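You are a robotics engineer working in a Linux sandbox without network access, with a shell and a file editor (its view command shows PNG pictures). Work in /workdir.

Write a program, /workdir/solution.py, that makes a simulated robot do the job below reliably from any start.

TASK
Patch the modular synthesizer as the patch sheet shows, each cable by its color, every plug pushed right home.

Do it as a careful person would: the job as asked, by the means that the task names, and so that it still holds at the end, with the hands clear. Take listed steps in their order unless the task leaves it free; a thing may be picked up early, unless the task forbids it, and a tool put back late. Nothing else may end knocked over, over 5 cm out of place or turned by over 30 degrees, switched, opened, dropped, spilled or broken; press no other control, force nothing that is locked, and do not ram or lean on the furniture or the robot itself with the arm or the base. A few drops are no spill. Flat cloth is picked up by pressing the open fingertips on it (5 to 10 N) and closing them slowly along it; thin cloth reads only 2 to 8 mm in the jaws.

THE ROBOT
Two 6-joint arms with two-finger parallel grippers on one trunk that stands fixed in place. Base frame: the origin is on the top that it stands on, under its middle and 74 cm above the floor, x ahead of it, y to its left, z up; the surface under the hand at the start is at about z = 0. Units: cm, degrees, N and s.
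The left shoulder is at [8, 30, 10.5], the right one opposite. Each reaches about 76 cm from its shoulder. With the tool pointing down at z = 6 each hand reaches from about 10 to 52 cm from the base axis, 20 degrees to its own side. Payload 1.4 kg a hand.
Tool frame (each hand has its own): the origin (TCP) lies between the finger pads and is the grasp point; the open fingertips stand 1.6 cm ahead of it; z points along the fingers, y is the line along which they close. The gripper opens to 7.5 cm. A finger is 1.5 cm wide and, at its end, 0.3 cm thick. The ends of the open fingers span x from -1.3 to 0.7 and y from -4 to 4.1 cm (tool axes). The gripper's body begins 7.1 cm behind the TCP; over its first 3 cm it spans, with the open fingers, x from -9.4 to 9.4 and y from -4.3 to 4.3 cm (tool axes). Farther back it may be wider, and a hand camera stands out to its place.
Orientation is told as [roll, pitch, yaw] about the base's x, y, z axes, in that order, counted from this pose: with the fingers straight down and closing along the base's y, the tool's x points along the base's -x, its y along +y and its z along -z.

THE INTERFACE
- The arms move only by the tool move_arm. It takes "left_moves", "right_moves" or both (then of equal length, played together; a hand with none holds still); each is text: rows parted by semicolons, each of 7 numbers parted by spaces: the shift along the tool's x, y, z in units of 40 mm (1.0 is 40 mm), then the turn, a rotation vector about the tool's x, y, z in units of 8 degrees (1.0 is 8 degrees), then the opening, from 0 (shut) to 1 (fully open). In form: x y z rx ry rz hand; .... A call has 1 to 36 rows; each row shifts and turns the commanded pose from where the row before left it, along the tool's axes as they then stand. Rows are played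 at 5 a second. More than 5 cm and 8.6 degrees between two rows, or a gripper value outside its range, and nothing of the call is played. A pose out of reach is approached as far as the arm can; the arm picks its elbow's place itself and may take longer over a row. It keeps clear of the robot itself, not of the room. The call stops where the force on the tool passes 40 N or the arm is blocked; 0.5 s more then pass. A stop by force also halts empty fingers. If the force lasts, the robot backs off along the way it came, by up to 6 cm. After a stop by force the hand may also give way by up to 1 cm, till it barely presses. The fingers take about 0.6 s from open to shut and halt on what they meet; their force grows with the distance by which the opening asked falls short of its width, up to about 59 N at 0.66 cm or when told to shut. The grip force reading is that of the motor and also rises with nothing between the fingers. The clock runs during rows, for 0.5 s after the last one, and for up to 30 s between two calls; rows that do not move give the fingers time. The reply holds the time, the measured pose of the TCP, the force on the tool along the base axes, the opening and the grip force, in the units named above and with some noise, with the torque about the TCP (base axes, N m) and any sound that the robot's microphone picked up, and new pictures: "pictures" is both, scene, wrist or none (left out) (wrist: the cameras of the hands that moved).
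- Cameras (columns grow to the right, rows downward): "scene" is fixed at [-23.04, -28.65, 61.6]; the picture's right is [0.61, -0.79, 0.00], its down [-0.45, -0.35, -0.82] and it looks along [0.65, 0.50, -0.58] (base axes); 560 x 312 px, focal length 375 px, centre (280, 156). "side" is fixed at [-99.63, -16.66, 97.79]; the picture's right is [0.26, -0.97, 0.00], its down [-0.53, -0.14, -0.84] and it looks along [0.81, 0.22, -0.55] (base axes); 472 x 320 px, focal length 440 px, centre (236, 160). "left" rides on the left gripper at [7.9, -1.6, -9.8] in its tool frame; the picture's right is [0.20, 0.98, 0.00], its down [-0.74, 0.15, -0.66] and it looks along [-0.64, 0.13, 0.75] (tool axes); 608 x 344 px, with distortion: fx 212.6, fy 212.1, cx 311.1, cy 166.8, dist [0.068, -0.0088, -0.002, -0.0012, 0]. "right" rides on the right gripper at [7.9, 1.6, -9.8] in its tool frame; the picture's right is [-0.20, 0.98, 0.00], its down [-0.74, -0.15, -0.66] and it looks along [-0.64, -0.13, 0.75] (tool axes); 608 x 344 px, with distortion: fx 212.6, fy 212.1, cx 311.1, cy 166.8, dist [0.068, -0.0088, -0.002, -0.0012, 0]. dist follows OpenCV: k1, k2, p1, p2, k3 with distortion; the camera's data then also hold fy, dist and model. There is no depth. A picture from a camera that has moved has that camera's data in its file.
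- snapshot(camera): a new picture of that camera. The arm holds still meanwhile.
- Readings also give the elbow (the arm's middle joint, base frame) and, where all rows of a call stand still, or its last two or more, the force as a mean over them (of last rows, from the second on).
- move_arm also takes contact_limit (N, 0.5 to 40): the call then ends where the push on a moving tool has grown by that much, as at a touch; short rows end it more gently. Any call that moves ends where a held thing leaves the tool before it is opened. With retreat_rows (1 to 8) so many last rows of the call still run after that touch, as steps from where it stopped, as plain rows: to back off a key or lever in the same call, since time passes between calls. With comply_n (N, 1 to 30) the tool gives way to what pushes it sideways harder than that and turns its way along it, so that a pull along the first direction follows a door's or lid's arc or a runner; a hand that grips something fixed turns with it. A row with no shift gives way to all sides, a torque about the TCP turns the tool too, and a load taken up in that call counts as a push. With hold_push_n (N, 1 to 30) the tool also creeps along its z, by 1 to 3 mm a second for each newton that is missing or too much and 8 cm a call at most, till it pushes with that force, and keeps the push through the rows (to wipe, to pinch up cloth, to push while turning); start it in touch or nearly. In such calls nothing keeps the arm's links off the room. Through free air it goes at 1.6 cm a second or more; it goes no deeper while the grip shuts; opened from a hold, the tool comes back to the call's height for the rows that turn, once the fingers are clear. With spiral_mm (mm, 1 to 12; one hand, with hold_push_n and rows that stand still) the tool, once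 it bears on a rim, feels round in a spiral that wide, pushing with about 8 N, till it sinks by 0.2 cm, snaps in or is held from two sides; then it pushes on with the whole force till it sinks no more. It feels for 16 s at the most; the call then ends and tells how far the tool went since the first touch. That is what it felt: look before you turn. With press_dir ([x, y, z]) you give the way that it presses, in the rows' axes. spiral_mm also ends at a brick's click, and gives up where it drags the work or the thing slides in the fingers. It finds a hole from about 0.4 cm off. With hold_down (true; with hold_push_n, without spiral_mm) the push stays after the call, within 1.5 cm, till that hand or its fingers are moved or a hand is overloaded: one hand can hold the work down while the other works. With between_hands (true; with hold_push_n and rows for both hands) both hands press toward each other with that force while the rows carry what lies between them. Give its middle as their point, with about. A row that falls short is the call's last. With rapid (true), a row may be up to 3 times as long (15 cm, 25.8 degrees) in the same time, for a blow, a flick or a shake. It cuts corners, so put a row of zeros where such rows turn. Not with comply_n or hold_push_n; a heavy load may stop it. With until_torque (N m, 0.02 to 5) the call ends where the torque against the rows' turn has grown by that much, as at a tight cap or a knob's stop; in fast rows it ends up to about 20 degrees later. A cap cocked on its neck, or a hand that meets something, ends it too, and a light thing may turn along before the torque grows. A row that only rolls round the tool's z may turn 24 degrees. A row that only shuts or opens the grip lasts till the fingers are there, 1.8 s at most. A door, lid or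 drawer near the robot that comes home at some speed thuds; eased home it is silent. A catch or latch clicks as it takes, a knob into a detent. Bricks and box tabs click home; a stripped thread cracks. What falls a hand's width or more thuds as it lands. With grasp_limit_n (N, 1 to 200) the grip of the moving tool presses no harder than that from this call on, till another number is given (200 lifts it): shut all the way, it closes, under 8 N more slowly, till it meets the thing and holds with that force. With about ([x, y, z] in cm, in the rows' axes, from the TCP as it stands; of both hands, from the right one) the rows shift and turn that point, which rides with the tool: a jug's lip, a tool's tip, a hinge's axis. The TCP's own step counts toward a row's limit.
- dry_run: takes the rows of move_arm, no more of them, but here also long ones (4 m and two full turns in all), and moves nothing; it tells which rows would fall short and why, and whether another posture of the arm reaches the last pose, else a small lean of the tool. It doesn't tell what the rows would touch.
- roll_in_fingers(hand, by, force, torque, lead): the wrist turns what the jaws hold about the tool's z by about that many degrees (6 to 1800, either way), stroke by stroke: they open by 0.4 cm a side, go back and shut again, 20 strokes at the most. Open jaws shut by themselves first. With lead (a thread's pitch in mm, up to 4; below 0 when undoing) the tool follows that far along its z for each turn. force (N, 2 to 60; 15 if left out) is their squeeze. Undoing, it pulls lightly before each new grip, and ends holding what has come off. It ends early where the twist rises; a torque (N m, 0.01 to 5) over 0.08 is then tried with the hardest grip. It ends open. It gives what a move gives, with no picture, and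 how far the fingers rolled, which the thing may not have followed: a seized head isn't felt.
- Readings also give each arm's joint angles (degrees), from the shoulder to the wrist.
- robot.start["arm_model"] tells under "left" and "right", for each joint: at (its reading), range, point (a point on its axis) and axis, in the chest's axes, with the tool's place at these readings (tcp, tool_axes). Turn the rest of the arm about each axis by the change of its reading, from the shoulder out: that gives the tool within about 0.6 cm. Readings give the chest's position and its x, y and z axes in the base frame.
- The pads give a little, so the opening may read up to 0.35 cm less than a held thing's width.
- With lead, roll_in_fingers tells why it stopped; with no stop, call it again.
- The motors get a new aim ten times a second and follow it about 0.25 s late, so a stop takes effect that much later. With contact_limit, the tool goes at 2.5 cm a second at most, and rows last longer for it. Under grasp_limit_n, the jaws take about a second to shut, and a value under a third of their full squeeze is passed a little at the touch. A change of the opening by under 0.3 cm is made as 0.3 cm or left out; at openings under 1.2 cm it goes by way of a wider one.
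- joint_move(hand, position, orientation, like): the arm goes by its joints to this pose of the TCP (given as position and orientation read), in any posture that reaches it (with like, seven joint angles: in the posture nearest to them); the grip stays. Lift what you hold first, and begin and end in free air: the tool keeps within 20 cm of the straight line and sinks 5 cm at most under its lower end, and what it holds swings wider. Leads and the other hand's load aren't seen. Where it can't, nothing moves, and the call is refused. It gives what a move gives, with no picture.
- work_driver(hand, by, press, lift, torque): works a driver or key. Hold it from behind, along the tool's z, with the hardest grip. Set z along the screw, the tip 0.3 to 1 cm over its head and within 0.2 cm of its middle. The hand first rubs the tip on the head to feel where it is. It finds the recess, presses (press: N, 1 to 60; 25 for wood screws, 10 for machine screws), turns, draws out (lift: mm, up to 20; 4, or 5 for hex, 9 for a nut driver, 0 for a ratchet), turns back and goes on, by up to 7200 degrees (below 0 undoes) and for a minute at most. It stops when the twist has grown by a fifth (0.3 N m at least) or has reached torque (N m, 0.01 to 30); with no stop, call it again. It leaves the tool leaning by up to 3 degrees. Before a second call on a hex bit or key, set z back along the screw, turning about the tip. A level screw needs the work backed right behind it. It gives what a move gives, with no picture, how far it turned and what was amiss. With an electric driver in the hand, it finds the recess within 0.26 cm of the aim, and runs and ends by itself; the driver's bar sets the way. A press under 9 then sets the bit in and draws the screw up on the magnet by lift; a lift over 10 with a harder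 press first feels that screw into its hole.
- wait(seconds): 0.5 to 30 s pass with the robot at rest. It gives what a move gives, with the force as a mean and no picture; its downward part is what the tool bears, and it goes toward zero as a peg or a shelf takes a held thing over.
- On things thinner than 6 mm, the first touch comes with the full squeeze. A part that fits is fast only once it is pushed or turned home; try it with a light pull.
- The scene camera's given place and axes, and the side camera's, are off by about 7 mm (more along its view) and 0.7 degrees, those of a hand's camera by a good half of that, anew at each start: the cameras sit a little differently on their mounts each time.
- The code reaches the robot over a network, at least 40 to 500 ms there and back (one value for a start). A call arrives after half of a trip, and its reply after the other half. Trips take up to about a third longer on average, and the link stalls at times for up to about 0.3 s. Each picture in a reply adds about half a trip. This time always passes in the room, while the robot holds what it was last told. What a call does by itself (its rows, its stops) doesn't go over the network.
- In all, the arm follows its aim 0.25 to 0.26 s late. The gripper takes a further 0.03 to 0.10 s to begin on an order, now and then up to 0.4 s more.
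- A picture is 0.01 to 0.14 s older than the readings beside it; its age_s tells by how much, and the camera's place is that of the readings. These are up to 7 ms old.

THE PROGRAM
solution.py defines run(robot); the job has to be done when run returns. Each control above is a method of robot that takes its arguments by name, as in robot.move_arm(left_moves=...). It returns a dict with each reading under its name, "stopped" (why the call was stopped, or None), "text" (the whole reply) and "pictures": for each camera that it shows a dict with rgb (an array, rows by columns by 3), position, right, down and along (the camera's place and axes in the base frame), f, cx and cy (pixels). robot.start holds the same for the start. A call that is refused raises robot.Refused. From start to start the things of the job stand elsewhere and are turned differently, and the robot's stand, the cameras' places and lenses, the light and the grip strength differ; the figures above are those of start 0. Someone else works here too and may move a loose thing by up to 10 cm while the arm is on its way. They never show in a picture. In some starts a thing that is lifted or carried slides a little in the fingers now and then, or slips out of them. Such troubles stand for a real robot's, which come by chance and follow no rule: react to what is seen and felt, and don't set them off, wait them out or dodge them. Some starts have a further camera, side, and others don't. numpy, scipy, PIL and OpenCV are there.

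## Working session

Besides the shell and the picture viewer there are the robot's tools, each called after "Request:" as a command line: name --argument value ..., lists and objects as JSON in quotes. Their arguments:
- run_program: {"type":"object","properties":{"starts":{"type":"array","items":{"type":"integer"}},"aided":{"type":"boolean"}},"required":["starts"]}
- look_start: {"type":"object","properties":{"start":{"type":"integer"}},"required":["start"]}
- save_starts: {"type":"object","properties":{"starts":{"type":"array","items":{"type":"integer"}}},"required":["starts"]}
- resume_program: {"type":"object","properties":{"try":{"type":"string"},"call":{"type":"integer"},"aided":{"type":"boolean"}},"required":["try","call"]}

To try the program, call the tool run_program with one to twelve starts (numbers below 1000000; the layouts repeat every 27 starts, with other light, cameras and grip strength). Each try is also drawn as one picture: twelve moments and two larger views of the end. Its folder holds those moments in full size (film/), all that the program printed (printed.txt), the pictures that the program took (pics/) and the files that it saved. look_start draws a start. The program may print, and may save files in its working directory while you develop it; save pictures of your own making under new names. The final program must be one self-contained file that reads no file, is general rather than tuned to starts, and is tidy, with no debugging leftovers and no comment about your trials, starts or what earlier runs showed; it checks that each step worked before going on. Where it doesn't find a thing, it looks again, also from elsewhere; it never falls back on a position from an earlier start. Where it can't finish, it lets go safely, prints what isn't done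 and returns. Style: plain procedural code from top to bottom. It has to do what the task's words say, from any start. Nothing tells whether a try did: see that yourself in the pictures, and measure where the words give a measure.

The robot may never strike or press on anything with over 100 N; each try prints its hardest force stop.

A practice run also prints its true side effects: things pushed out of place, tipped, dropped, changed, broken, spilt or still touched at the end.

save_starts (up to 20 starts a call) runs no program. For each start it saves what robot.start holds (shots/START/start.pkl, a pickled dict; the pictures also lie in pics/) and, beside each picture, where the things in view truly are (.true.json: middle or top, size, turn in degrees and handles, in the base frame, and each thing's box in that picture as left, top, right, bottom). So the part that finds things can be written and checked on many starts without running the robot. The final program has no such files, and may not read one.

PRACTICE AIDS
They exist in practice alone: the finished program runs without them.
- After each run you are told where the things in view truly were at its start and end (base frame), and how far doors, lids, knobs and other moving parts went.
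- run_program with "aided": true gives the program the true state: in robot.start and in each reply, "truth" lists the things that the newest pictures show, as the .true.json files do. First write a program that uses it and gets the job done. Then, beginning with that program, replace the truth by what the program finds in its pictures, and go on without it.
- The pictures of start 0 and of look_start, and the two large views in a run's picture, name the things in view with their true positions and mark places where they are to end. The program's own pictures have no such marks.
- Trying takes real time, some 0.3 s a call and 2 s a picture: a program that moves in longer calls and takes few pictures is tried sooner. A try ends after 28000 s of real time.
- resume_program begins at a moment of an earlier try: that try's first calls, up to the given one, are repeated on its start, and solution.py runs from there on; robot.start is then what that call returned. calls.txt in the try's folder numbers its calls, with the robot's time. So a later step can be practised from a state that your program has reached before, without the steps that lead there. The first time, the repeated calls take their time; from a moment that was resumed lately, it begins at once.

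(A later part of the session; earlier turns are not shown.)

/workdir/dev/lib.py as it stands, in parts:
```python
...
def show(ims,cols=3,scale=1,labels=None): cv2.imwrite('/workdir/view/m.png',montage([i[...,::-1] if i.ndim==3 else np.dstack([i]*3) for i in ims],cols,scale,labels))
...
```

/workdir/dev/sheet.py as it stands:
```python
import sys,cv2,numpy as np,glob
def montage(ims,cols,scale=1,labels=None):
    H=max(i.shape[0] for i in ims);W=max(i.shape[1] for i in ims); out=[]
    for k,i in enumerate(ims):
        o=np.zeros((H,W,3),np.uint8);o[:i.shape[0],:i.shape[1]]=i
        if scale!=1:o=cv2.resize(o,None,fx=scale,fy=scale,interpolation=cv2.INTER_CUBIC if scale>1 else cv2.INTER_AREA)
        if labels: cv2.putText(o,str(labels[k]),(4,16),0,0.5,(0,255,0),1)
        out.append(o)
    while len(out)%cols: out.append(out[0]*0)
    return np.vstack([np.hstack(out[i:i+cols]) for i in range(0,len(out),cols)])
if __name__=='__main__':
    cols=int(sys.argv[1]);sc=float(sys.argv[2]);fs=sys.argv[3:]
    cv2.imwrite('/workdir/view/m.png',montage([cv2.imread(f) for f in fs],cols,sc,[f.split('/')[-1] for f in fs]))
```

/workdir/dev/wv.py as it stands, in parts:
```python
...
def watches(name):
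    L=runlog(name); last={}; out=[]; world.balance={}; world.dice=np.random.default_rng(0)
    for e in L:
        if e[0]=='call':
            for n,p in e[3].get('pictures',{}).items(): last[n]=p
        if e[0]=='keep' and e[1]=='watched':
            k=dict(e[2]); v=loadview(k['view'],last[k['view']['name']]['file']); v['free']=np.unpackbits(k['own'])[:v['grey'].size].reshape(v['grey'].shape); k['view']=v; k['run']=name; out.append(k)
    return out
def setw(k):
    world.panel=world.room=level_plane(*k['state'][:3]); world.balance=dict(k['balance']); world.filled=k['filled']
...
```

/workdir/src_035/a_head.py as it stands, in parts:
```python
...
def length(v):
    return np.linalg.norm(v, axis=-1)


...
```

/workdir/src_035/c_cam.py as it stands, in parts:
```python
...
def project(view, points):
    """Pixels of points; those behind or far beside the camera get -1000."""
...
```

```bash
cd /workdir && cat src/b_kin.py src/e_room.py src/f_calib.py; cat dev/hooks.py
```

```text
# ---------------------------------------------------------------- kinematics
# Joints: base yaw, shoulder, elbow, wrist pitch, wrist side (0 is straight), roll.

JOINT_AXIS = (2, 1, 1, 1, 0, 2)
LINKS = np.array([[2, 0, 0], [0, 0, 26.4], [-6, 0, 24.5], [0, 0, 7.4], [0, 0, 0], [4.4, 0, 16.63]])
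LINK_WEIGHT = np.array([0, 12, 9, 4.5, 4, 7.5])  # N
LINK_MIDDLE = np.array([[0, 0, 0], [0, 0, -13], [0, 0, -12], [-3, 0, -1], [0, 0, 3], [-3.5, 0, -9]])
JOINT_LOW = np.array([-148, -55, 16, -88, -80, -118.0])
JOINT_HIGH = np.array([148, 110, 160, 88, 80, 118.0])
STIFFNESS = np.radians([80, 80, 80, 10, 10, 10])  # N m per degree


def chain(arm, q):
    """The end and the axes of each link, for one set of joint angles or many."""
    place, axes, places, frames = arm.base, arm.axes, [], []
    for j in range(6):
        axes = axes @ about_axis(JOINT_AXIS[j], q[..., j])
        place = place + axes @ LINKS[j]
        places.append(place)
        frames.append(axes)
    return np.stack(places, -2), np.stack(frames, -3)


def tool_pose(arm, q):
    places, frames = chain(arm, q)
    return places[..., 5, :], frames[..., 5, :, :]


def joints_of(arm, p, R):
    """Joint angles for one tool pose or many; out of reach, the elbow comes out below its range."""
    wrist = (p - R @ LINKS[5] - arm.base) @ arm.axes
    yaw = np.arctan2(wrist[..., 1], wrist[..., 0])
    local = about_axis(2, -np.degrees(yaw)) @ arm.axes.T @ R
    side = np.arcsin(np.clip(-local[..., 1, 2], -1, 1))
    pitch = np.arctan2(local[..., 0, 2], local[..., 2, 2]) % (2 * np.pi)
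    roll = np.arctan2(local[..., 1, 0], local[..., 1, 1])
    out = length(wrist[..., :2]) - LINKS[0, 0] - LINKS[3, 2] * np.sin(pitch)
    up = wrist[..., 2] - LINKS[3, 2] * np.cos(pitch)
    upper, fore = length(LINKS[1]), length(LINKS[2])
    bend = np.arccos(np.clip((out ** 2 + up ** 2 - upper ** 2 - fore ** 2) / (2 * upper * fore), -1, 1))
    shoulder = np.arctan2(out, up) - np.arctan2(fore * np.sin(bend), upper + fore * np.cos(bend))
    elbow = bend + math.atan2(-LINKS[2, 0], LINKS[2, 2])
    return np.degrees(np.stack([yaw, shoulder, elbow, pitch - shoulder - elbow, side, roll], -1))


def joint_room(q):
    return np.minimum(q - JOINT_LOW, JOINT_HIGH - q).min(-1)


def joint_lines(arm, q):
    """A point on each joint's axis, the axis, and the links' ends and frames."""
    places, frames = chain(arm, q)
    points = places - np.einsum("...jab,jb->...ja", frames, LINKS)
    axes = np.stack([frames[..., j, :, JOINT_AXIS[j]] for j in range(6)], -2)
    return points, axes, places, frames


def joint_torques(arm, q, point, force):
    """The joints' torques (N m) that exert a force at a point of the hand."""
    points, axes, _, _ = joint_lines(arm, q)
    return (np.cross(point[..., None, :] - points, force) * axes).sum(-1) / 100


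def gravity_torques(arm, q):
    points, axes, places, frames = joint_lines(arm, q)
    middles = places + np.einsum("jab,jb->ja", frames, LINK_MIDDLE)
    levers = np.array([LINK_WEIGHT[j:] @ (middles[j:] - points[j]) for j in range(6)])
    return (np.cross(levers, -UP) * axes).sum(-1) / 100


def pointing(azimuth, tilt, roll=0.0):
    """Tool axes with the fingers tilted from straight down towards an azimuth; roll 0 has the camera underneath."""
    return about_axis(2, azimuth) @ about_axis(1, -np.asarray(tilt)) @ TOOL_DOWN @ about_axis(2, roll)


# ---------------------------------------------------------------- keeping clear of things

# A finger's sections in tool axes: z, the x of its rear edge, its thickness.
FINGER = ((1.55, -0.65, 0.25), (0.7, -1.5, 0.4), (-0.3, -2.3, 0.55), (-1.4, -3.1, 0.75), (-3.2, -4.3, 1.55), (-5.3, -5.5, 2.4))
FINGER_FRONT = 0.35
FULL_GAP = 7.5
# Balls around the arm's links: the link, a place in its axes counted from its end, a radius with some to spare.
ARM_BALLS = np.array([(1, 0, 0, -13, 5), (1, 0, 0, 0, 5.5), (2, 0, 0, -24, 5), (2, 0, 0, -16, 4.5), (2, 0, 0, -8, 4.5),
                      (2, 0, 0, 0, 5), (3, -5.5, 0, 0, 4.2), (3, 0, 0, 0, 4.2)])


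def other(arm):
    return RIGHT if arm is LEFT else LEFT


@lru_cache(maxsize=128)
def hand_balls(side, gap):
    """Balls (x, y, z, radius) in tool axes that stand for the fingers, and those for the rest of the hand."""
    fingers = [(x, sign * (gap + thick) / 2, z - min(thick / 2, 0.2), thick / 2) for z, rear, thick in FINGER
               for x in (FINGER_FRONT - thick / 2, rear + thick / 2) for sign in (1, -1)]
    fingers += [(-9.3, y, -5.5, 0.8) for y in (-3.6, 0, 3.6)]
    body = [(x, y, -8.3, 2.1) for x in (-7.6, -4.2, -0.8) for y in (-2.7, 0, 2.7)] + [(-4.4, 0, -12.3, 3.8)]
    camera = [(x, -1.6 * side * x / 8.5, -10.9, r) for x, r in ((1.5, 1.1), (3.5, 1.1), (5.5, 1.1), (8.5, 2.0))]
    return np.array(fingers), np.array(body + camera)


def robot_balls(arm, q, gap):
    """Centres and radii of the balls of the fingers, the hand and the arm, in this order."""
    places, frames = chain(arm, q)
    own = np.vstack(hand_balls(arm.side, round(gap, 1)))
    links = ARM_BALLS[:, 0].astype(int)
    on_hand = places[..., 5:, :] + own[:, :3] @ np.swapaxes(frames[..., 5, :, :], -1, -2)
    on_arm = places[..., links, :] + np.einsum("...kab,kb->...ka", frames[..., links, :, :], ARM_BALLS[:, 1:4])
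    return np.float32(np.concatenate([on_hand, on_arm], -2)), np.float32(np.r_[own[:, 3], ARM_BALLS[:, 4]])


def box_distance(local, low, high):
    excess = [np.maximum(low[k] - local[..., k], local[..., k] - high[k]) for k in range(3)]
    outside = np.sqrt(sum(np.maximum(e, 0) ** 2 for e in excess))
    return outside + np.minimum(np.maximum(np.maximum(excess[0], excess[1]), excess[2]), 0)


def rod_distance(points, start, end):
    offsets, way = points - np.float32(start), np.float32(end) - np.float32(start)
    along, span = offsets @ way, float(way @ way) + 1e-9
    share = np.clip(along / span, 0, 1)
    return np.sqrt(np.maximum(np.einsum("...a,...a", offsets, offsets) - share * (2 * along - share * span), 0))


def in_axes(plane, points):
    return (points - np.float32(plane[0])) @ np.float32(plane[1])


def synth_distance(points):
    local = in_axes(world.panel, points)
    case = box_distance(local, (-20.3, -6.8, -9), (20.3, 6.8, 0))
    return np.minimum(case, box_distance(local, (-18, 4.1, -9), (18, 5.9, 1.5)))


def floor_under(points):
    """The height of what lies below points: the panel or the table."""
    return PANEL_HEIGHT * (np.abs(in_axes(world.panel, points)[..., :2]) < (20.3, 6.8)).all(-1)


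def room_distance(points, wall):
    """Distance to the synthesizer, the sheet and the wall behind it, and the robot's pole."""
    local = in_axes(world.room, points)
    leaning = in_axes(((0, 7.5, -PANEL_HEIGHT), about_axis(0, -31)), local)
    return np.minimum.reduce([synth_distance(points), wall - local[..., 1],
                              box_distance(leaning, (-28, 0, -10), (28, 30, 32)),
                              rod_distance(points, (0, 0, 0), (0, 0, 7)) - 5.2,
                              rod_distance(points, (0, 0, 7), (-18, 0, 80)) - 4])


def arm_rods(arm, q):
    """An arm as obstacles for the other, generously."""
    places, frames = chain(arm, q)
    tool = places[5] + np.array([[-1, 0, -1], [-4.4, 0, -8], [8.5, 0, -10.7]]) @ frames[5].T
    return [(arm.base * [1, 1, 0], arm.base, 7), (places[0], places[1], 7), (places[1], places[2], 8.5),
            (places[2], tool[1], 9), (tool[1], tool[0], 6.5), (tool[1], tool[2], 4)]


def jack_place(jack):
    return on_plane(world.panel, JACK_UV[jack])


def standing_rods(skip=None):
    """The plugs that stand in their jacks, as obstacles."""
    return [(jack_place(jack), jack_place(jack) + UP * 3.4, 0.6) for jack in world.filled if jack != skip]


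def clearance(arm, q, gap, rods, floor=None):
    """The least distance of the arm to the room, the other arm and rods, for one posture or many.

    The fingers may touch a floor of a given height.
    """
    centres, radii = robot_balls(arm, q, gap)
    raised, fingers = centres.copy(), slice(len(hand_balls(1, 1)[0]))
    if floor is not None:
        raised[..., fingers, 2] = np.maximum(raised[..., fingers, 2], floor + radii[fingers] + (1.2 if floor else 3))
    distance = np.minimum(room_distance(raised, arm.wall), raised[..., 2])
    for start, end, radius in rods + other(arm).at_rest:
        distance = np.minimum(distance, rod_distance(centres, start, end) - radius)
    hand = slice(0, -len(ARM_BALLS))
    own_base = rod_distance(centres[..., hand, :], arm.base * [1, 1, 0], arm.base + UP * 3) - 7 - radii[hand]
    wrist_out = ((centres[..., -1, :] - arm.base) * heading(q[..., 0])).sum(-1) - 4
    return np.minimum.reduce([(distance - radii).min(-1), own_base.min(-1), wrist_out])


def among_cords(arm, q):
    """How deep the hand is where cords lie or arch over the panel, or how far it hoists or strains the cable it holds."""
    p = tool_pose(arm, q)[0]
    depth = 10 - p[..., 2] if arm.held is None else np.abs(p[..., 2] - 13) - 3
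    if world.filled:
        depth = np.maximum(depth, -box_distance(in_axes(world.panel, p), (-27, -16, -20), (27, 14, 18 if arm.held is None else 8)))
    for jack in (jack for jack, colour in world.filled.items() if arm.held is not None and colour == arm.colour):
        depth = np.maximum(depth, 5 * (length(p - jack_place(jack)) - 24))
    return np.maximum(depth, 0)


def effort(a, b):
    """The rows that a joint move takes, roughly."""
    return length((b - a) * [0.22, 0.2, 0.17, 0.12, 0.12, 0.12])


def between(a, b, count):
    return a + (b - a) * np.linspace(0, 1, count + 1)[1:, None]


def waypoints(arm, ends):
    """Postures that a way between two ends might lead through."""
    p, R = tool_pose(arm, ends)
    inward = unit((arm.base - p) * [1, 1, 0])
    raised = [joints_of(arm, p + UP * up + inward * back, R) for up, back in ((6, 0), (12, 0), (12, 8), (20, 4), (6, 10))]
    tucked = [ends * [1, 0, 0, 0, 0.5, 0.5] + [0, *bend, 0, 0] for bend in ((-15, 85, 75), (-35, 110, 60), (0, 60, 75), (-20, 60, 20))]
    strewn = world.dice.uniform(ends.min(0) - 35, ends.max(0) + 35, (30, 6))
    return np.clip(np.vstack([*raised, *tucked, strewn]), JOINT_LOW + 4, JOINT_HIGH - 4)


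def plan_path(arm, start, goal):
    """Postures that lead from start to goal clear of everything and, where it can be done, of the cords."""
    ends, rods = np.array([start, goal]), standing_rods() + arm_rods(other(arm), other(arm).q)
    margins = np.minimum(clearance(arm, ends, arm.width, rods) - 0.4, 2.5)
    vias = waypoints(arm, ends)
    nodes = np.vstack([ends, vias[clearance(arm, vias, arm.width, rods) > 2.5]])
    steps = effort(nodes[:, None], nodes)
    sweep = nodes[:, None, None] + (nodes - nodes[:, None])[:, :, None] * np.linspace(0.1, 0.9, 5)[:, None]
    costs = steps * (1 + 0.35 * among_cords(arm, sweep).mean(-1)) + 1.5
    checked = set()
    while True:
        total, after = dijkstra(costs, indices=1, return_predecessors=True)
        if np.isinf(total[0]):
            return None
        route = [0]
        while route[-1] != 1:
            route.append(after[route[-1]])
        unchecked = [edge for edge in zip(route, route[1:]) if edge not in checked]
        if not unchecked:
            return list(nodes[route[1:]])
        a, b = unchecked[0]
        checked.add((a, b))
        path = between(nodes[a], nodes[b], int(steps[a, b] * 2.5) + 2)
        wanted = np.minimum(margins[:, None] + 0.3 * effort(ends[:, None], path), 2.5).min(0)
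        if (clearance(arm, path, arm.width, rods) < wanted).any():
            costs[a, b] = costs[b, a] = 0


# ---------------------------------------------------------------- calibration
# A Kalman filter holds the panel's x, y and yaw and, for each arm, how the truth differs from the readings: for each
# joint an offset, its give under load, its backlash and a passing error; then the camera's mount and the arm's base.

PASSING = np.array([0.1, 0.1, 0.12, 0.25, 0.25, 0.25])
ARM_GUESS = np.r_[[0] * 6, 0, 0.02, 0.04, 0.16, 0.3, 0.1, 0.13, 0, 0, 0.2, 0.13, 0.13, [0] * 17]
ARM_DOUBT = np.r_[1, 1, 1, 3, 2, 2.5, 0.01, 0.03, 0.04, 0.1, 0.3, 0.2, [0.08] * 6, PASSING, [0.25] * 3, [0.3] * 3,
                  1.2, 1.2, 0.3, 0.6, 0.6]
JOINT_PART, PASSING_PART, MOUNT_PART, BASE_PART = slice(0, 24), slice(18, 24), slice(24, 30), slice(30, 35)


def set_state(state):
    world.state = state
    world.panel = level_plane(*state[:3])
    for arm in ARMS:
        mount, base = state[arm.states[MOUNT_PART]], state[arm.states[BASE_PART]]
        arm.base, arm.axes = arm.drawn.base + base[:3], turn([*base[3:], 0])
        arm.mount = arm.drawn.mount[0] + mount[:3], turn(mount[3:]) @ arm.drawn.mount[1]


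def joint_terms(arm, q, way):
    load = gravity_torques(arm, q)
    return np.hstack([np.eye(6), np.diag(load), np.diag(np.clip(load / 0.15 - way, -1, 1)), np.eye(6)])


def true_joints(arm):
    return arm.q + joint_terms(arm, arm.q, arm.way) @ world.state[arm.states[JOINT_PART]]


def as_read(arm, q):
    """The readings at which the arm, coming from where it is, has a true posture."""
    way = np.clip(arm.way + (q - true_joints(arm)) / 0.08, -1, 1)
    return q - joint_terms(arm, q + arm.q - true_joints(arm), way) @ world.state[arm.states[JOINT_PART]]


def true_pose(arm):
    return tool_pose(arm, true_joints(arm))


def hand_camera(arm):
    p, R = true_pose(arm)
    return {"p": p + R @ arm.mount[0], "R": R @ arm.mount[1]}


def forget_passing(arm, travelled):
    kept, fresh = np.ones(len(world.state)), np.zeros(len(world.state))
    kept[arm.states[PASSING_PART]] = np.exp(-travelled / 8 - travelled.sum() / 60 - 0.01)
    fresh[arm.states[PASSING_PART]] = PASSING ** 2
    world.doubt = world.doubt * np.outer(kept, kept) + np.diag(fresh * (1 - kept ** 2))
    world.state = world.state * kept


def learn_from(arm, view):
    """Updates the filter with the panel's marks in a hand camera's view."""
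    uv, pixels = view["marks"]
    prior = world.state
    probed = np.r_[0:3, arm.states[:6], arm.states[MOUNT_PART], arm.states[BASE_PART]]
    spread = np.eye(len(prior))[probed]
    spread[3:9, arm.states[JOINT_PART]] = joint_terms(arm, arm.q, arm.way)

    def expected(state):
        set_state(state)
        return project(dict(view, **hand_camera(arm)), on_plane(world.panel, uv)).ravel()

    state = prior
    for _ in range(2):
        now = expected(state)
        slopes = np.column_stack([expected(state + step) - now for step in np.eye(len(prior))[probed] * 0.01]) @ spread / 0.01
        gain = np.linalg.solve(slopes @ world.doubt @ slopes.T + 0.4 ** 2 * np.eye(len(now)), slopes @ world.doubt).T
        state = prior + gain @ (pixels.ravel() - now + slopes @ (state - prior))
    set_state(state)
    world.doubt = world.doubt - gain @ slopes @ world.doubt
    world.doubt = (world.doubt + world.doubt.T) / 2



# ======== hooks
def _truth(colour):
    T=world.reply.get('truth') or []
    T=T.get('things',[]) if isinstance(T,dict) else T
    return [(t['centre'],t['yaw'],t.get('tilt')) for t in T if t['name']==colour+' plug']
def _short(x):
    if isinstance(x,SimpleNamespace) and hasattr(x,'slant'): return f'<{x.arm.name} s{x.slant:.0f} t{angle_between(x.R[:,2],-UP):.0f} c{x.cost:.1f} {x.plug}>'
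    if isinstance(x,SimpleNamespace): return getattr(x,'name',None) or f'<{x.arm.name} {x.slant:.0f} c{x.cost:.1f} {x.plug}>'
    if isinstance(x,dict): return ('view'+('+' if 'marks' in x else '-')) if 'rgb' in x else 'dict'
    if isinstance(x,(list,tuple)): return '['+' '.join(_short(y) for y in x[:6])+']'
    if isinstance(x,(float,np.floating)): return f'{x:.2f}'
    if isinstance(x,np.ndarray) and x.size>12: return f'array{x.shape}'
    return str(x)
def _hook(name,extra=None):
    if name not in globals(): return
    f=globals()[name]
    def g(*a,**k):
        try: r=f(*a,**k)
        except RuntimeError as e: note(name,_short(a),'RAISED',e); raise
        note(name,_short(a),'->',_short(r),*(extra(r,*a,**k) if extra else ())); return r
    globals()[name]=g
def _sum(): return dict(state=world.state.copy(),filled=dict(world.filled))
def _k_see(r,arm): keep('see',arm=arm.name,p=r['p'],R=r['R'],marks='marks' in r,held=arm.held,width=arm.width,pose=true_pose(arm),**_sum()); return ()
_see0=see
def see(arm):
    before=hand_camera(arm); r=_see0(arm); _k_see(r,arm)
    note('   see',arm.name,len(r['marks'][0]) if 'marks' in r else '-',r['p']-before['p'],f"{length(turn_of(r['R']@before['R'].T)):.2f}"); return r
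for _n in ('calibrate','choose_grasp','find_plugs','insert','plug_in','connect','push_in','regrip','rake','read_sheet','seat_depth','back_off','park','refind_panel'): _hook(_n)
_hook('locate',lambda r,c,*k:(_truth(c),))
_hook('lay_down',lambda r,a,*k:(world.last_seen[a.colour],_truth(a.colour)))
_hook('take',lambda r,g,c:(g.arm.held,g.arm.width))
_hook('check_held',lambda r,a:(a.held,_truth(a.colour)))
def _rel(a,t):
    d=unit(true_pose(a)[1][:,2]*[1,1,0]); j=min(JACK_UV,key=lambda j:length(jack_place(j)-t)); m=tip_of(a)-jack_place(j); return np.array([m@d,m@np.cross(UP,d),m[2]])
_hook('set_down',lambda r,a,t,*k,**kk:('rel',_rel(a,t),[x for x in _truth(a.colour) if length(np.array(x[0])-t)<7]))
_hook('carry',lambda r,a,*k:(_truth(a.colour),))
_hook('refit_plug'); _hook('post_watch',lambda r,a,j,az:(length(hand_camera(other(a))['p']-jack_place(j)),azimuth_of(jack_place(j)-hand_camera(other(a))['p'])-az))
_watched0,_adjusted0,_LASTFIT=watch_held,adjusted,[0,0,0,0]
def adjusted(view,*a):
    r=_adjusted0(view,*a); _LASTFIT[:]=r,view,a[1],a[2]; return r
def watch_held(arm,az,d):
    _watched0(arm,az,d); (fit,score),view,plug,changes=_LASTFIT; T=_truth(arm.colour); t=min(T,key=lambda t:length(np.array(t[0])-fit[:3])) if T else None
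    keep('watched',n=_ncalls(),view={k:view[k] for k in('name','p','R','lens')},own=np.packbits(view['free']),pose=true_pose(arm),width=arm.width,plug=plug,changes=changes,fit=fit,score=score,truth=t,colour=arm.colour,arm=arm.name,balance=dict(world.balance),**_sum())
    a=unit(true_pose(arm)[1][:,2]*[1,1,0]); B=np.array([a,np.cross(UP,a),UP])
    note('   watched',f'{score:.2f} marks{"marks" in view:d} moved',B@(fit[:3]-plug[:3]),f'lean {-57.3*plug[3:]@a:.0f}->{-57.3*fit[3:]@a:.1f}',*(('err',B@(fit[:3]-t[0]),'truetilt',t[2]) if t else ()),f'slant {slant_of(arm.held):.0f} lead {lead_of(arm.held):.1f}')
_SNAPS={}
def _ncalls(): return sum(1 for e in _LOG if e[0]=='call')+_BASE[0]
def _plain(x):
    if x is LEFT or x is RIGHT: return ('arm',x.name)
    if isinstance(x,(list,tuple)) and any(isinstance(y,dict) for y in x): return None
    return x if not isinstance(x,SimpleNamespace) else None
def _snapper(name):
    if name not in globals(): return
    f=globals()[name]
    def g(*a,**k):
        w={n:v for n,v in vars(world).items() if n not in('robot','reply')}
        _SNAPS.setdefault(_ncalls(),_pk.dumps((name,[_plain(x) for x in a],w,vars(LEFT),vars(RIGHT)))); note('>>',name,_short(a)); return f(*a,**k)
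    globals()[name]=g
for _n in ('connect','plug_in','insert','inspect'): _snapper(_n)
_dump0=dump
def dump(): _dump0(); _pk.dump(_SNAPS,open('snaps.pkl','wb'))
def restore(robot,run_name,call):
    name,a,w,l,r=_pk.loads(_pk.load(open(f'/workdir/runs/{run_name}/snaps.pkl','rb'))[call])
    vars(world).update(w); vars(LEFT).update(l); vars(RIGHT).update(r); world.robot=robot; world.reply=dict(robot.start,pictures={}); _BASE[0]=call; note('RESUMED',call)
    if 'clock' in robot.start: take_reply(world.reply)
    else: take_reply(robot.wait(seconds=0.5))
    return [(LEFT if x[1]=='left' else RIGHT) if isinstance(x,tuple) and x[0]=='arm' else x for x in a]
def _tilt(arm):
    p,R=true_pose(arm); T=_truth(arm.colour)
    if not T: return ''
    c,y,t=min(T,key=lambda t:length(np.array(t[0])-p)); d=np.radians(y-90-azimuth_of(np.cross(R[:,1],UP)))
    way=np.r_[heading(y-90)[:2]*math.sin(math.radians(t)),-math.cos(math.radians(t))]@R
    return f"z{c[2]} al{t*np.cos(d):.0f} sd{t*np.sin(d):.0f} ht{angle_between(R[:,2],-UP):.0f} slant{math.degrees(math.atan2(way[0],way[2])):.0f}/{math.degrees(math.atan2(arm.held[3],arm.held[5])) if arm.held is not None else 0:.0f} w{arm.width} F{world.reply[arm.name+'_contact_force'][2]:.0f} g{world.reply[arm.name+'_grip_force']:.0f}"
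def _brief(name):
    f=globals()[name]
    def g(arm,*a,**k):
        b=_tilt(arm)
        try: r=f(arm,*a,**k)
        except RuntimeError as e: note('##',name,b,'RAISED',e); raise
        note('##',name,b,'=>',_tilt(arm)); return r
    globals()[name]=g
for _n in ('bear','turn_in_fingers','push_in','regrip'): _brief(_n)
```

```bash
cd /workdir && ls runs | tail -8; N=60 python3 dev/s.py 035 | cut -c1-260 | head -120
```

```text
033_start13
033_start4
034_start13
034_start4
035_start2
035_start3
035_start6
035_start8
035_start2 t=4912 calls=1364 ok: y:out0/3 y:in2/3 r:out2/1 r:in4/3 g:out1/1 g:in6/1 b:out4/1 b:in8/1 [553]REFUSED w:out6/2
  [269-342] g:in6 160s Rs90t0w1.08 p7 X  the plug did not find the jack
  [352-374] g:in6 82s Rs90t5w1.08 [374]force X  the arm was stopped
  [380-397] g:in6 63s Rs50t32! X  the fingers did not close on the plug's body
  [470-480] b:in8 37s Rs36t35! X  the grip is too near an end of the plug
  [483-540] b:in8 128s Rs50t31w1.08 p6 X  the plug did not find the jack
  [591-633] w:out6 125s Rs56t34w1.08 p4 X  a pose is out of reach
  [641-690] w:out6 115s Rs56t34w1.08 p2 rg X  the fingers found no plug in the jack
  [696-702] w:out6 17s rg X  the fingers found no plug in the jack
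  [758-799] w:in9 198s [762]out of reach [778]out of reach rg X  the fingers found no plug in the jack
  [802-852] w:in9 266s rg X  the fingers found no plug in the jack
     x1 more
  [905-957] w:in9 252s [934]out of reach rg X  the fingers found no plug in the jack
  [960-1004] w:in9 232s rg X  the fingers found no plug in the jack
     x2 more
  [1101-1146] w:in9 224s [1109]body [1111]REFUSED rg X  the fingers found no plug in the jack
  [1149-1202] w:in9 282s rg X  the fingers found no plug in the jack
     x3 more
035_start3 t=2614 calls=1108 ok: y:out0/3 y:in2/1 r:out2/2 r:in4/3 g:out1/1 g:in6/5 b:out4/1 b:in8/1 w:out6/5 w:in9/2
  [117-159] r:out2 106s Rs90t0w1.1 p1 X  the plug sits awkwardly in the fingers
  [310-396] g:in6 201s Rs56t34w1.09 p8 X  the plug did not find the jack
  [475-512] b:out4 78s Rs90t0w1.09 p1 X  the plug sits awkwardly in the fingers
  [552-632] b:in8 174s Rs80t9w1.1 p7 X  the plug did not find the jack
  [640-714] b:in8 150s Rs80t4w1.1 p7 X  the plug did not find the jack
  [759-815] w:out6 120s Rs90t0w1.1 p2 rg X  the fingers found no plug in the jack
  [820-825] w:out6 12s rg X  the fingers found no plug in the jack
  [828-905] w:out6 180s Rs56t34w1.09 p6 rg X  the fingers found no plug in the jack
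  [910-917] w:out6 15s rg X  the fingers found no plug in the jack
  [920-960] w:out6 94s Rs110t20w1.08 p1 X  the plug sits awkwardly in the fingers
035_start6 t=4176 calls=1635 ok: y:out0/7 y:in2/3 r:out2/1 r:in4/3 g:out1/1
  [21-93] y:out0 161s Rs56t34w1.08 p7 X  the plug did not find the jack
  [101-109] y:out0 20s [109]body Rs50t32! X  the arm was stopped
  [115-124] y:out0 20s [124]body Rs50t33! X  the arm was stopped
  [130-180] y:out0 88s [131]REFUSED [132]body [134]REFUSED [135]body [137]REFUSED [138]body [139]REFUSED [140]body [141]REFUSED Rs56t34w1.08 p3 X  a pose is out of reach
  [417-490] g:out1 160s Rs90t0w1.11 p7 X  the plug did not find the jack
  [531-538] g:in6 23s Rs61t7! X  the fingers did not close on the plug's body
  [541-554] g:in6 46s [544]blocked [548]heard thud [554]force X  the arm was stopped
  [557-558] g:in6 3s [558]force X  the arm was stopped
     x3 more
  [573-580] b:out4 21s Rs56t34! X  the plug is not where it was
  [582-604] b:out4 63s [585]blocked [589]heard pop [590]force [603]force rg X  the fingers found no plug in the jack
  [608-644] b:out4 129s rg X  the fingers found no plug in the jack
  [647-675] b:out4 92s [672]heard pop rg X  the fingers found no plug in the jack
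  [678-687] b:out4 26s Rs56t34! X  the fingers did not close on the plug's body
  [690-698] b:out4 21s Rs80t10! X  the fingers did not close on the plug's body
  [701-708] b:in8 18s Rs61t25! X  the fingers did not close on the plug's body
  [711-754] b:in8 107s Rs56t34w1.09 p2 rg X  the fingers found no plug in the jack
  [760-765] b:in8 17s rg X  the fingers found no plug in the jack
  [768-795] b:in8 73s Rs90t6w1.09 p0 X  the plug sits awkwardly in the fingers
  [804-840] b:in8 101s Rs90t0w1.09 p0 X  the plug sits awkwardly in the fingers
  [849-861] b:in8 37s Rs90t27w1.11 [861]force X  the arm was stopped
  [867-911] w:out6 103s Rs61t32w1.11 p2 rg X  the fingers found no plug in the jack
  [917-925] w:out6 19s rg X  the fingers found no plug in the jack
  [928-940] w:out6 41s [940]force Rs56t27! X  the fingers did not close on the plug's body
     x1 more
  [965-984] w:out6 59s Rs50t27! X  the fingers did not close on the plug's body
  [987-1021] w:out6 132s [1006]heard pop rg X  the fingers found no plug in the jack
  [1024-1035] w:in9 39s Rs56t27w1.09 p-1 X  found no free way
  [1043-1058] w:in9 64s Rs56t30! X  the fingers did not close on the plug's body
  [1061-1068] w:in9 18s Rs56t34! X  the fingers did not close on the plug's body
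  [1071-1076] w:in9 17s [1076]force Rs56t34! X  the arm was stopped
     x2 more
  [1098-1102] g:in6 12s rg X  the fingers found no plug in the jack
  [1105-1121] g:in6 45s Rs56t34! X  the grip is too near an end of the plug
  [1124-1175] g:in6 121s Rs56t31w1.09 p6 X  the plug did not find the jack
  [1184-1236] g:in6 118s Rs50t32w1.09 p6 X  the plug did not find the jack
  [1245-1251] g:in6 21s [1251]force Rs50t26! X  the arm was stopped
  [1255-1313] g:in6 149s Rs61t34w1.09 p6 X  the plug did not find the jack
  [1322-1351] b:out4 101s [1345]heard thud, thud, th rg X  the fingers found no plug in the jack
  [1354-1368] b:out4 35s rg X  the fingers found no plug in the jack
     x10 more
  [1527-1571] w:out6 111s Rs61t33w1.09 p2 rg X  the fingers found no plug in the jack
  [1577-1582] w:out6 14s rg X  the fingers found no plug in the jack
  [1585-1587] w:out6 9s  X  the plug is out of reach
     x9 more
035_start8 t=2274 calls=919 ok: y:out0/1 y:in2/3 r:out2/1 r:in4/1 g:out1/1 g:in6/2 b:out4/1 b:in8/1 w:out6/1 w:in9/1
  [15-23] y:out0 29s Ls90t1! X  the fingers did not close on the plug's body
  [26-61] y:out0 75s Ls90t0w1.08 p1 X  the plug sits awkwardly in the fingers
  [158-237] r:out2 164s Ls90t0w1.07 p7 X  the plug did not find the jack
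  [281-292] r:in4 38s Rs20t34! X  the fingers did not close on the plug's body
  [295-362] r:in4 158s Rs56t11w1.09 p7 X  the plug did not find the jack
  [403-467] g:out1 144s Ls56t29w1.07 p6 X  the plug did not find the jack
  [506-513] g:in6 32s Rs130t40! X  the plug is not where it was
  [516-524] g:in6 38s Rs120t30! X  the plug is not where it was
  [527-602] g:in6 174s Rs90t7w1.07 p7 X  the plug did not find the jack
  [610-679] g:in6 143s Rs90t0w1.08 p7 X  the plug did not find the jack
  [796-841] w:out6 111s Rs90t0w1.05 [841]force p4 X  the arm was stopped
```

```bash
cd /workdir && cat > dev/nn.sh <<'EOF'
#!/bin/bash
# nn.sh RUN a b pattern width
awk -v a=$2 -v b=$3 '{n=$1; gsub(/[^0-9]/,"",n); if (n+0>=a && n+0<=b) print}' runs/$1/notes.txt | grep -E "$4" | cut -c1-${5:-170}
EOF
chmod +x dev/nn.sh; head -5 runs/035_start8/notes.txt | cut -c1-150; dev/nn.sh 035_start8 158 237 'watched|set_down|##|post_watch|check_held|take'
```

```text
[1 t6] park [right] -> None
[2 t9]    see left 25 [ 0.04 -0.15 -0.46] 2.94
[3 t13]    see left 31 [-0.01  0.04 -0.09] 0.39
[4 t17]    see left 15 [ 0.06  0.01 -0.12] 1.17
[4 t17] calibrate [left] -> None
[167 t427] check_held [left] -> None [-0.55  0.    0.95  1.    0.    0.02] [([42.4, 33.4, 0.6], -65.0, 90), ([44.0, 29.9, 0.6], -65.0, 90)]
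[168 t430] take [<left s90 t0 c1.8 [43.97 30.44  0.6  -0.91 -0.41  0.  ]> red] -> None [-0.55  0.    0.95  1.    0.    0.02] 1.07
[172 t441] ## bear z0.7 al-90 sd1 ht1 slant89/89 w1.13 F-0 g14 => z1.2 al-105 sd8 ht34 slant71/89 w1.2 F7 g12
[173 t443] check_held [left] -> None [-0.53  0.    0.88  0.91  0.    0.41] [([35.7, 29.4, 0.6], 26.0, 90), ([24.9, 32.8, 1.2], -68.0, 105)]
[174 t445] ## turn_in_fingers z4.4 al-90 sd-0 ht1 slant89/89 w1.07 F-2 g54 => z5.1 al-104 sd5 ht33 slant71/66 w1.09 F-0 g54
[177 t458] post_watch [left [out 2] -32.56] -> None 35.70595232851445 100.94505935476982
[177 t458]    watched 0.23 marks1 moved [-0.11  0.02  0.26] lean 1->3.3 err [-0.31  0.24  0.33] truetilt 6 slant 68 lead -0.3
[179 t460]    watched 0.27 marks1 moved [-0.16  0.05  0.  ] lean 3->7.3 err [-0.49  0.4   0.36] truetilt 6 slant 73 lead -0.3
[181 t464] set_down [left [44.06  0.31  5.  ] -32.56] -> None rel [-0.3   0.97  0.14] [([44.4, -0.3, 7.5], -114.0, 8)]
[183 t469] ## bear z7.5 al-8 sd-1 ht64 slant72/73 w1.13 F0 g14 => z7.4 al-20 sd-3 ht51 slant71/73 w1.13 F2 g13
[186 t471]    watched 0.22 marks1 moved [ 0.2  -0.06  0.1 ] lean -0->-4.7 err [-0.17  0.37  0.61] truetilt 20 slant 47 lead -0.5
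[188 t473]    watched 0.12 marks1 moved [ 0.09 -0.    0.  ] lean -0->-1.8 err [0.05 0.42 0.49] truetilt 24 slant 47 lead -0.5
[190 t477] set_down [left [44.06  0.31  5.  ] -32.56] -> None rel [-0.1   0.97  0.06] [([43.8, -0.2, 7.3], -115.0, 26)]
[191 t477]    watched 0.19 marks1 moved [0.07 0.11 0.  ] lean 2->0.5 err [-0.01  0.63  0.45] truetilt 26 slant 45 lead -0.4
[193 t479]    watched 0.17 marks1 moved [-0.03  0.02  0.  ] lean 1->1.2 err [0.03 0.44 0.52] truetilt 27 slant 46 lead -0.4
[197 t491] set_down [left [43.43 -0.47  5.  ] -32.56] -> None rel [ 0.12  0.08 -0.  ] [([43.5, -0.9, 7.3], -115.0, 27)]
[198 t491]    watched 0.19 marks1 moved [-0.03  0.23  0.  ] lean 1->1.1 err [-0.05  0.68  0.45] truetilt 27 slant 46 lead -0.4
[200 t493]    watched 0.18 marks1 moved [ 0.06 -0.18  0.  ] lean -0->-2.3 err [0.01 0.57 0.48] truetilt 25 slant 44 lead -0.4
[205 t506] set_down [left [43.43 -0.47  5.  ] -32.56] -> None rel [ 0.37 -0.14  0.  ] [([43.3, -1.3, 7.3], -114.0, 26)]
[206 t506]    watched 0.17 marks1 moved [-0.05  0.19  0.  ] lean -2->-0.2 err [0.01 0.81 0.45] truetilt 26 slant 45 lead -0.4
[208 t508]    watched 0.20 marks1 moved [-0.02 -0.04  0.  ] lean -0->-0.1 err [-0.13  0.8   0.49] truetilt 26 slant 45 lead -0.4
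[213 t521] set_down [left [43.56 -0.56  5.  ] -32.56] -> None rel [ 0.25  0.17 -0.01] [([43.6, -1.1, 7.3], -114.0, 27)]
[214 t521]    watched 0.20 marks1 moved [0.03 0.14 0.  ] lean 0->-0.7 err [-0.08  0.76  0.45] truetilt 27 slant 44 lead -0.4
[216 t523]    watched 0.19 marks1 moved [ 0.01 -0.16  0.  ] lean 0->0.7 err [-0.04  0.83  0.45] truetilt 28 slant 45 lead -0.4
[221 t536] set_down [left [43.31 -0.39  5.  ] -32.56] -> None rel [-0.03 -0.45 -0.06] [([42.9, -1.6, 7.3], -115.0, 28)]
[222 t536]    watched 0.17 marks1 moved [0.01 0.03 0.  ] lean 1->-0.0 err [-0.02  0.82  0.45] truetilt 28 slant 44 lead -0.5
[224 t539]    watched 0.14 marks1 moved [ 0.04 -0.12  0.  ] lean 1->1.5 err [0.05 0.75 0.47] truetilt 29 slant 44 lead -0.5
[229 t552] set_down [left [43.69 -0.64  5.  ] -32.56] -> None rel [ 0.4  -0.2   0.02] [([43.4, -1.5, 7.3], -115.0, 28)]
[230 t552]    watched 0.17 marks0 moved [ 0.05 -0.05  0.  ] lean 0->-0.7 err [0.05 0.63 0.45] truetilt 28 slant 43 lead -0.4
[232 t554]    watched 0.17 marks1 moved [-0.02 -0.08  0.  ] lean -0->3.0 err [0.05 0.8  0.5 ] truetilt 29 slant 46 lead -0.5
[237 t567] set_down [left [43.18 -0.31  5.  ] -32.56] -> None rel [-0.93 -1.21 -0.88] [([41.9, -1.7, 6.4], -116.0, 31)]
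```

```bash
cd /workdir && dev/nn.sh 035_start8 295 467 'watched|set_down|##|post_watch|check_held|take|>>' 150 | awk '/>>/{c=0} {c++; if (c<=19) print}'
```

```text
[295 t738] >> plug_in [red [in 4]]
[304 t778] check_held [right] -> None [0.09 0.   0.94 0.84 0.   0.54] [([34.5, 10.4, 1.0], -150.0, 71), ([43.8, -1.1, 6.2], -115.0, 1)]
[305 t780] take [<right s56 t11 c3.0 [33.99 10.75  1.33 -0.75  0.5  -0.43]> red] -> None [0.09 0.   0.94 0.84 0.   0.54] 1.09
[305 t780] >> insert [right [in 4]]
[307 t792] post_watch [right [in 4] 23.44] -> None 35.626045022978 -96.8791562472316
[307 t792]    watched 0.31 marks1 moved [ 0.24 -0.04  0.01] lean 1->7.9 err [0.13 0.58 0.35] truetilt 7 slant 64 lead 0.5
[309 t794]    watched 0.28 marks1 moved [-0.04 -0.05  0.  ] lean 9->9.1 err [0.14 0.52 0.34] truetilt 8 slant 65 lead 0.5
[312 t800] set_down [right [45.84 -7.73  5.  ] 23.44] -> None rel [0.15 1.07 0.11] [([46.5, -8.0, 7.5], -93.0, 8)]
[314 t804] ## bear z7.5 al-7 sd4 ht55 slant62/65 w1.13 F0 g13 => z7.5 al-10 sd5 ht53 slant62/65 w1.13 F2 g14
[317 t806]    watched 0.25 marks1 moved [ 0.69  0.11 -0.12] lean -0->-21.4 err [0.65 0.68 0.24] truetilt 11 slant 31 lead 0.9
[319 t811]    watched -0.00 marks1 moved [-0.04  0.05  0.  ] lean 0->0.8 err [ 0.56  0.79 -0.06] truetilt 33 slant 31 lead 0.9
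[322 t817] set_down [right [45.84 -7.73  5.  ] 23.44] -> None rel [-0.02  1.05 -0.68] [([45.7, -8.6, 7.1], -89.0, 35)]
[323 t817]    watched 0.07 marks1 moved [-0.56  0.08  0.  ] lean 2->3.9 err [0.01 0.89 0.65] truetilt 35 slant 31 lead 0.2
[325 t819]    watched 0.08 marks1 moved [-0.65  0.29  0.  ] lean 0->3.7 err [-0.15  0.99  0.63] truetilt 33 slant 31 lead 0.2
[328 t829] set_down [right [46.15 -8.68  5.  ] 23.44] -> None rel [ 0.06 -0.06  0.03] [([46.2, -9.7, 7.2], -89.0, 33)]
[329 t829]    watched 0.01 marks1 moved [-0.03 -0.03  0.  ] lean 1->-1.7 err [0.53 0.87 0.55] truetilt 33 slant 31 lead 0.2
[331 t831]    watched 0.10 marks1 moved [-0.63  0.17  0.  ] lean -0->3.1 err [-0.12  0.95  0.65] truetilt 33 slant 31 lead 0.2
[333 t840] set_down [right [46.15 -8.68  5.  ] 23.44] -> None rel [-0.    0.33 -0.02] [([46.0, -9.3, 7.2], -89.0, 34)]
[334 t840]    watched 0.09 marks1 moved [-0.66  0.11  0.  ] lean 1->6.3 err [-0.13  0.96  0.55] truetilt 34 slant 31 lead 0.2
[336 t842]    watched 0.10 marks1 moved [-0.66  0.16  0.  ] lean -0->3.5 err [-0.08  0.93  0.61] truetilt 33 slant 31 lead 0.2
[338 t851] set_down [right [46.29 -8.62  5.  ] 23.44] -> None rel [0.02 0.56 0.  ] [([45.9, -9.1, 7.2], -89.0, 34)]
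[339 t851]    watched 0.09 marks1 moved [-0.61  0.2   0.  ] lean 1->5.8 err [-0.05  1.01  0.55] truetilt 34 slant 31 lead 0.2
[370 t916] >> plug_in [red [in 4]]
[377 t935] check_held [right] -> None [ 0.17  0.07  0.99  0.77 -0.    0.64] [([24.9, 2.9, 0.6], -116.0, 89), ([43.8, -1.0, 6.2], -117.0, 0)]
[378 t937] take [<right s50 t30 c0.3 [24.69  3.17  0.84 -0.87  0.45 -0.18]> red] -> None [ 0.17  0.07  0.99  0.77 -0.    0.64] 1.05
[378 t937] >> insert [right [in 4]]
[380 t949] post_watch [right [in 4] 23.44] -> None 35.58313719542109 -97.538671911737
[380 t949]    watched 0.36 marks1 moved [0.5  0.12 0.17] lean 0->10.2 err [0.22 0.91 0.44] truetilt 10 slant 60 lead 0.4
[382 t952]    watched 0.32 marks0 moved [-0.08  0.08  0.  ] lean 0->1.2 err [0.05 0.82 0.55] truetilt 0 slant 61 lead 0.4
[384 t956] set_down [right [45.84 -7.73  5.  ] 23.44] -> None rel [0.04 1.18 0.28] [([46.2, -8.3, 7.6], -53.0, 1)]
[385 t956]    watched 0.26 marks0 moved [ 0.15 -0.05  0.  ] lean 2->-1.6 err [0.2  0.81 0.15] truetilt 1 slant 57 lead 0.7
[387 t958]    watched 0.29 marks1 moved [-0.18 -0.32  0.  ] lean 0->3.8 err [0.06 0.54 0.24] truetilt 3 slant 61 lead 0.7
[392 t971] set_down [right [46.15 -8.68  5.  ] 23.44] -> None rel [ 0.01  0.02 -0.44] [([46.6, -9.1, 7.1], -53.0, 3)]
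[394 t977] ## bear z7.1 al-3 sd-1 ht57 slant60/61 w1.13 F-0 g13 => z6.7 al-1 sd-0 ht55 slant56/61 w1.13 F8 g13
[396 t981] ## bear z6.7 al-1 sd-0 ht56 slant57/56 w1.13 F0 g13 => z6.7 al-4 sd-1 ht24 slant28/56 w1.13 F3 g14
[399 t988] ## bear z6.7 al-4 sd-1 ht24 slant28/24 w1.1 F-1 g31 => z6.6 al-2 sd-0 ht23 slant25/24 w1.1 F10 g30
[400 t992] ## bear z6.6 al-2 sd-0 ht23 slant25/24 w1.1 F10 g30 => z6.2 al-1 sd-0 ht22 slant23/24 w1.1 F17 g30
[402 t995] ## push_in z6.7 al-4 sd-1 ht24 slant28/24 w1.13 F-1 g14 => z6.2 al-1 sd-0 ht23 slant24/0 w2.6 F1 g0
[403 t997] >> connect [green [out 1]]
[403 t997] >> plug_in [green [out 1]]
[415 t1034] check_held [left] -> None [ 0.38  0.11  1.38  0.81 -0.    0.59] [([31.9, 7.0, 1.0], -36.0, 104), ([30.2, 3.4, 0.6], 7.0, 88)]
[416 t1037] take [<left s56 t29 c8.1 [30.74  6.26  0.72 -0.15  0.98 -0.09]> green] -> None [ 0.38  0.11  1.38  0.81 -0.    0.59] 1.07
[416 t1037] >> insert [left [out 1]]
[419 t1050] post_watch [left [out 1] -24.56] -> None 35.33770376599883 66.23209791792982
[419 t1050]    watched 0.11 marks1 moved [-0.07  0.1   0.2 ] lean 1->6.2 err [-0.51  0.52  0.45] truetilt 21 slant 54 lead 1.1
[421 t1052]    watched 0.10 marks1 moved [0.09 0.06 0.  ] lean -0->-1.1 err [-0.4   0.54  0.13] truetilt 19 slant 54 lead 1.1
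[423 t1056] set_down [left [44.53  4.36  5.  ] -24.56] -> None rel [ 0.02  1.04 -0.18] [([44.8, 3.7, 7.4], 90.0, 21)]
[424 t1056]    watched 0.07 marks1 moved [-0.16 -0.01  0.  ] lean 2->4.4 err [-0.58  0.5   0.35] truetilt 21 slant 54 lead 0.9
[426 t1058]    watched 0.11 marks1 moved [-0.24 -0.03  0.  ] lean 1->2.7 err [-0.68  0.37  0.45] truetilt 20 slant 54 lead 0.9
[430 t1070] set_down [left [44.02  3.49  5.  ] -24.56] -> None rel [ 0.31  0.06 -0.  ] [([44.7, 2.8, 7.4], 90.0, 21)]
[431 t1070]    watched 0.11 marks1 moved [-0.17  0.1   0.  ] lean 1->0.9 err [-0.63  0.5   0.35] truetilt 21 slant 54 lead 0.9
[433 t1072]    watched 0.14 marks1 moved [-0.2  -0.05  0.  ] lean 0->2.6 err [-0.62  0.46  0.36] truetilt 21 slant 54 lead 0.9
[437 t1084] set_down [left [44.02  3.49  5.  ] -24.56] -> None rel [ 0.35  0.19 -0.04] [([44.8, 2.9, 7.4], 90.0, 22)]
[438 t1084]    watched 0.09 marks1 moved [-0.2   0.12  0.  ] lean 0->2.5 err [-0.69  0.52  0.35] truetilt 22 slant 54 lead 0.8
[440 t1086]    watched 0.06 marks1 moved [-0.23  0.04  0.  ] lean 0->0.4 err [-0.71  0.49  0.4 ] truetilt 22 slant 54 lead 0.8
[443 t1096] set_down [left [44.16  3.43  5.  ] -24.56] -> None rel [ 0.48  0.32 -0.04] [([44.9, 2.9, 7.4], 90.0, 23)]
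[444 t1096]    watched 0.11 marks1 moved [-0.19  0.01  0.  ] lean 0->6.1 err [-0.64  0.51  0.35] truetilt 23 slant 54 lead 0.8
[446 t1098]    watched 0.08 marks1 moved [-0.19  0.07  0.  ] lean 0->4.4 err [-0.6   0.41  0.37] truetilt 23 slant 54 lead 0.8
[451 t1111] set_down [left [43.89  3.55  5.  ] -24.56] -> None rel [ 0.33  0.07 -0.01] [([44.6, 2.7, 7.4], 90.0, 23)]
[452 t1111]    watched 0.07 marks1 moved [-0.29  0.09  0.  ] lean 0->-2.4 err [-0.7   0.63  0.35] truetilt 23 slant 54 lead 0.8
[454 t1113]    watched 0.06 marks1 moved [-0.25  0.12  0.  ] lean 0->3.2 err [-0.67  0.49  0.37] truetilt 23 slant 54 lead 0.8
```

```bash
cd /workdir/dev && cat wv.py; cat lib.py
```

```text
"""watch views: wv.py RUNDIR... -> montage; also provides watches(run)"""
exec(open('/workdir/dev/lib.py').read())
def watches(name):
    L=runlog(name); last={}; out=[]; world.balance={}; world.dice=np.random.default_rng(0)
    for e in L:
        if e[0]=='call':
            for n,p in e[3].get('pictures',{}).items(): last[n]=p
        if e[0]=='keep' and e[1]=='watched':
            k=dict(e[2]); v=loadview(k['view'],last[k['view']['name']]['file']); v['free']=np.unpackbits(k['own'])[:v['grey'].size].reshape(v['grey'].shape); k['view']=v; k['run']=name; out.append(k)
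    return out
def setw(k):
    world.panel=world.room=level_plane(*k['state'][:3]); world.balance=dict(k['balance']); world.filled=k['filled']
if __name__=='__main__':
    ims=[];lab=[]
    for r in sys.argv[2:]:
        for k in watches(r)[::int(sys.argv[1])]:
            setw(k); v=k['view']; w=dict(v,rgb=v['rgb'].copy())
            ims.append(crop_plug(w,[k['fit']],32,4)); lab.append(f"{k['n']} {k['score']:.2f}")
    show(ims[:18],6,1,lab[:18])
import glob,pickle,json,time,sys
import numpy as np
np.set_printoptions(suppress=True,linewidth=200,precision=2)
for f in sorted(glob.glob('/workdir/src/[a-y]_*.py')): exec(compile(open(f).read(),f,'exec'))
from sheet import montage
def load(s): return pickle.load(open(f'/workdir/shots/{s}/start.pkl','rb'))
def truth(s):
    T={}
    for f in glob.glob(f'/workdir/shots/{s}/pics/*true.json'):
        for t in json.load(open(f))['things']: T[t['name'],tuple(t['centre'])]=t
    return list(T.values())
def show(ims,cols=3,scale=1,labels=None): cv2.imwrite('/workdir/view/m.png',montage([i[...,::-1] if i.ndim==3 else np.dstack([i]*3) for i in ims],cols,scale,labels))
def runlog(d):
    """calls of a logged run, with pictures loaded lazily"""
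    import os
    d=d if d.startswith('/') else glob.glob(f'/workdir/runs/{d}*')[0]
    L=pickle.load(open(d+'/log.pkl','rb')); files=sorted(f for f in glob.glob(d+'/pics/*.png') if not os.path.basename(f).startswith('000'))
    files.sort(key=lambda f:int(os.path.basename(f).split('_')[0])); k=0
    for e in L:
        if e[0]=='call':
            for n,p in e[3].get('pictures',{}).items():
                assert files[k].endswith(n+'.png'),(files[k],n); p['file']=files[k]; k+=1
    return L
def withrgb(p): return p if 'rgb' in p else dict(p,rgb=cv2.imread(p['file'])[...,::-1])
def replay(name,upto=10**9):
    """runs the filter over a logged run; yields (call number, view, reply)"""
    L=runlog(name); begin(Fake(L[0][1])); n=0
    for e in L[1:]:
        if e[0]!='call': continue
        n+=1; r=e[3]
        if n>upto: return
        if 'clock' in r:
            before=[a.q for a in ARMS]; take_reply(dict(r,pictures={}))
            for a,b in zip(ARMS,before): a.way=np.clip(a.way+(a.q-b)/0.3,-1,1)
        for a in ARMS:
            if a.name in r.get('pictures',{}):
                world.reply['pictures']={a.name:withrgb(r['pictures'][a.name])}; yield n,a,r
exec(open('/workdir/dev/fake.py').read())
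def draw_plug(im,view,plug,col=(255,0,255),k=1,off=(0,0)):
    a,_=outline_pixels(view,plug[None],0.)
    for p in np.vstack([a[0],project(view,(plug[:3]+TIP*plug[3:])[None])]): cv2.circle(im,tuple(np.round((p-off+.5)*k*8-4).astype(int).tolist()),8,col,-1,cv2.LINE_AA,3)
def crop_plug(view,plugs,half=45,k=3,gain=1):
    c=np.clip(np.round(project(view,plugs[0][None,:3])[0]).astype(int),half,np.array(view['grey'].shape[::-1])-half)-half
    im=cv2.resize(np.uint8(255*(view['rgb'][c[1]:c[1]+2*half,c[0]:c[0]+2*half]/255.)**(1/gain)),None,fx=k,fy=k,interpolation=cv2.INTER_CUBIC)
    for p,col in zip(plugs,((255,0,255),(0,255,255),(0,255,0))): draw_plug(im,view,p,col,k,c)
    return im
def loadview(v,f):
    rgb=np.ascontiguousarray(cv2.imread(f)[...,::-1]); return dict(v,rgb=rgb,grey=rgb.astype(np.float32).mean(2))
def snap(run,call):
    name,a,w,l,r=pickle.loads(pickle.load(open(f'/workdir/runs/{run}/snaps.pkl','rb'))[call]); vars(world).update(w); vars(LEFT).update(l); vars(RIGHT).update(r); return a
```

```bash
cd /workdir/dev && cat > wv2.py <<'EOF'
"""wv2.py RUN n1,n2.. RUN n.. -> raw crops of helper views"""
import sys; A=sys.argv[1:]; __name__='x'
exec(open('/workdir/dev/wv.py').read())
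ims=[];lab=[]
for r,ns in zip(A[::2],A[1::2]):
    ns=list(map(int,ns.split(',')))
    for k in watches(r):
        if k['n'] in ns:
            setw(k); v=k['view']; c=np.clip(np.round(project(v,k['fit'][None,:3])[0]).astype(int),40,np.array(v['grey'].shape[::-1])-40)-40
            im=cv2.resize(v['rgb'][c[1]:c[1]+80,c[0]:c[0]+80],None,fx=4,fy=4,interpolation=cv2.INTER_CUBIC)
            ims.append(im); lab.append(f"{k['n']} {k['score']:.2f} d{length(v['p']-k['fit'][:3]):.0f}")
show(ims,4,1,lab)
EOF
python3 wv2.py 035_start8 177,186,193,307,317,319,380,387,419,421,424,426
```

```text
(no output)
```

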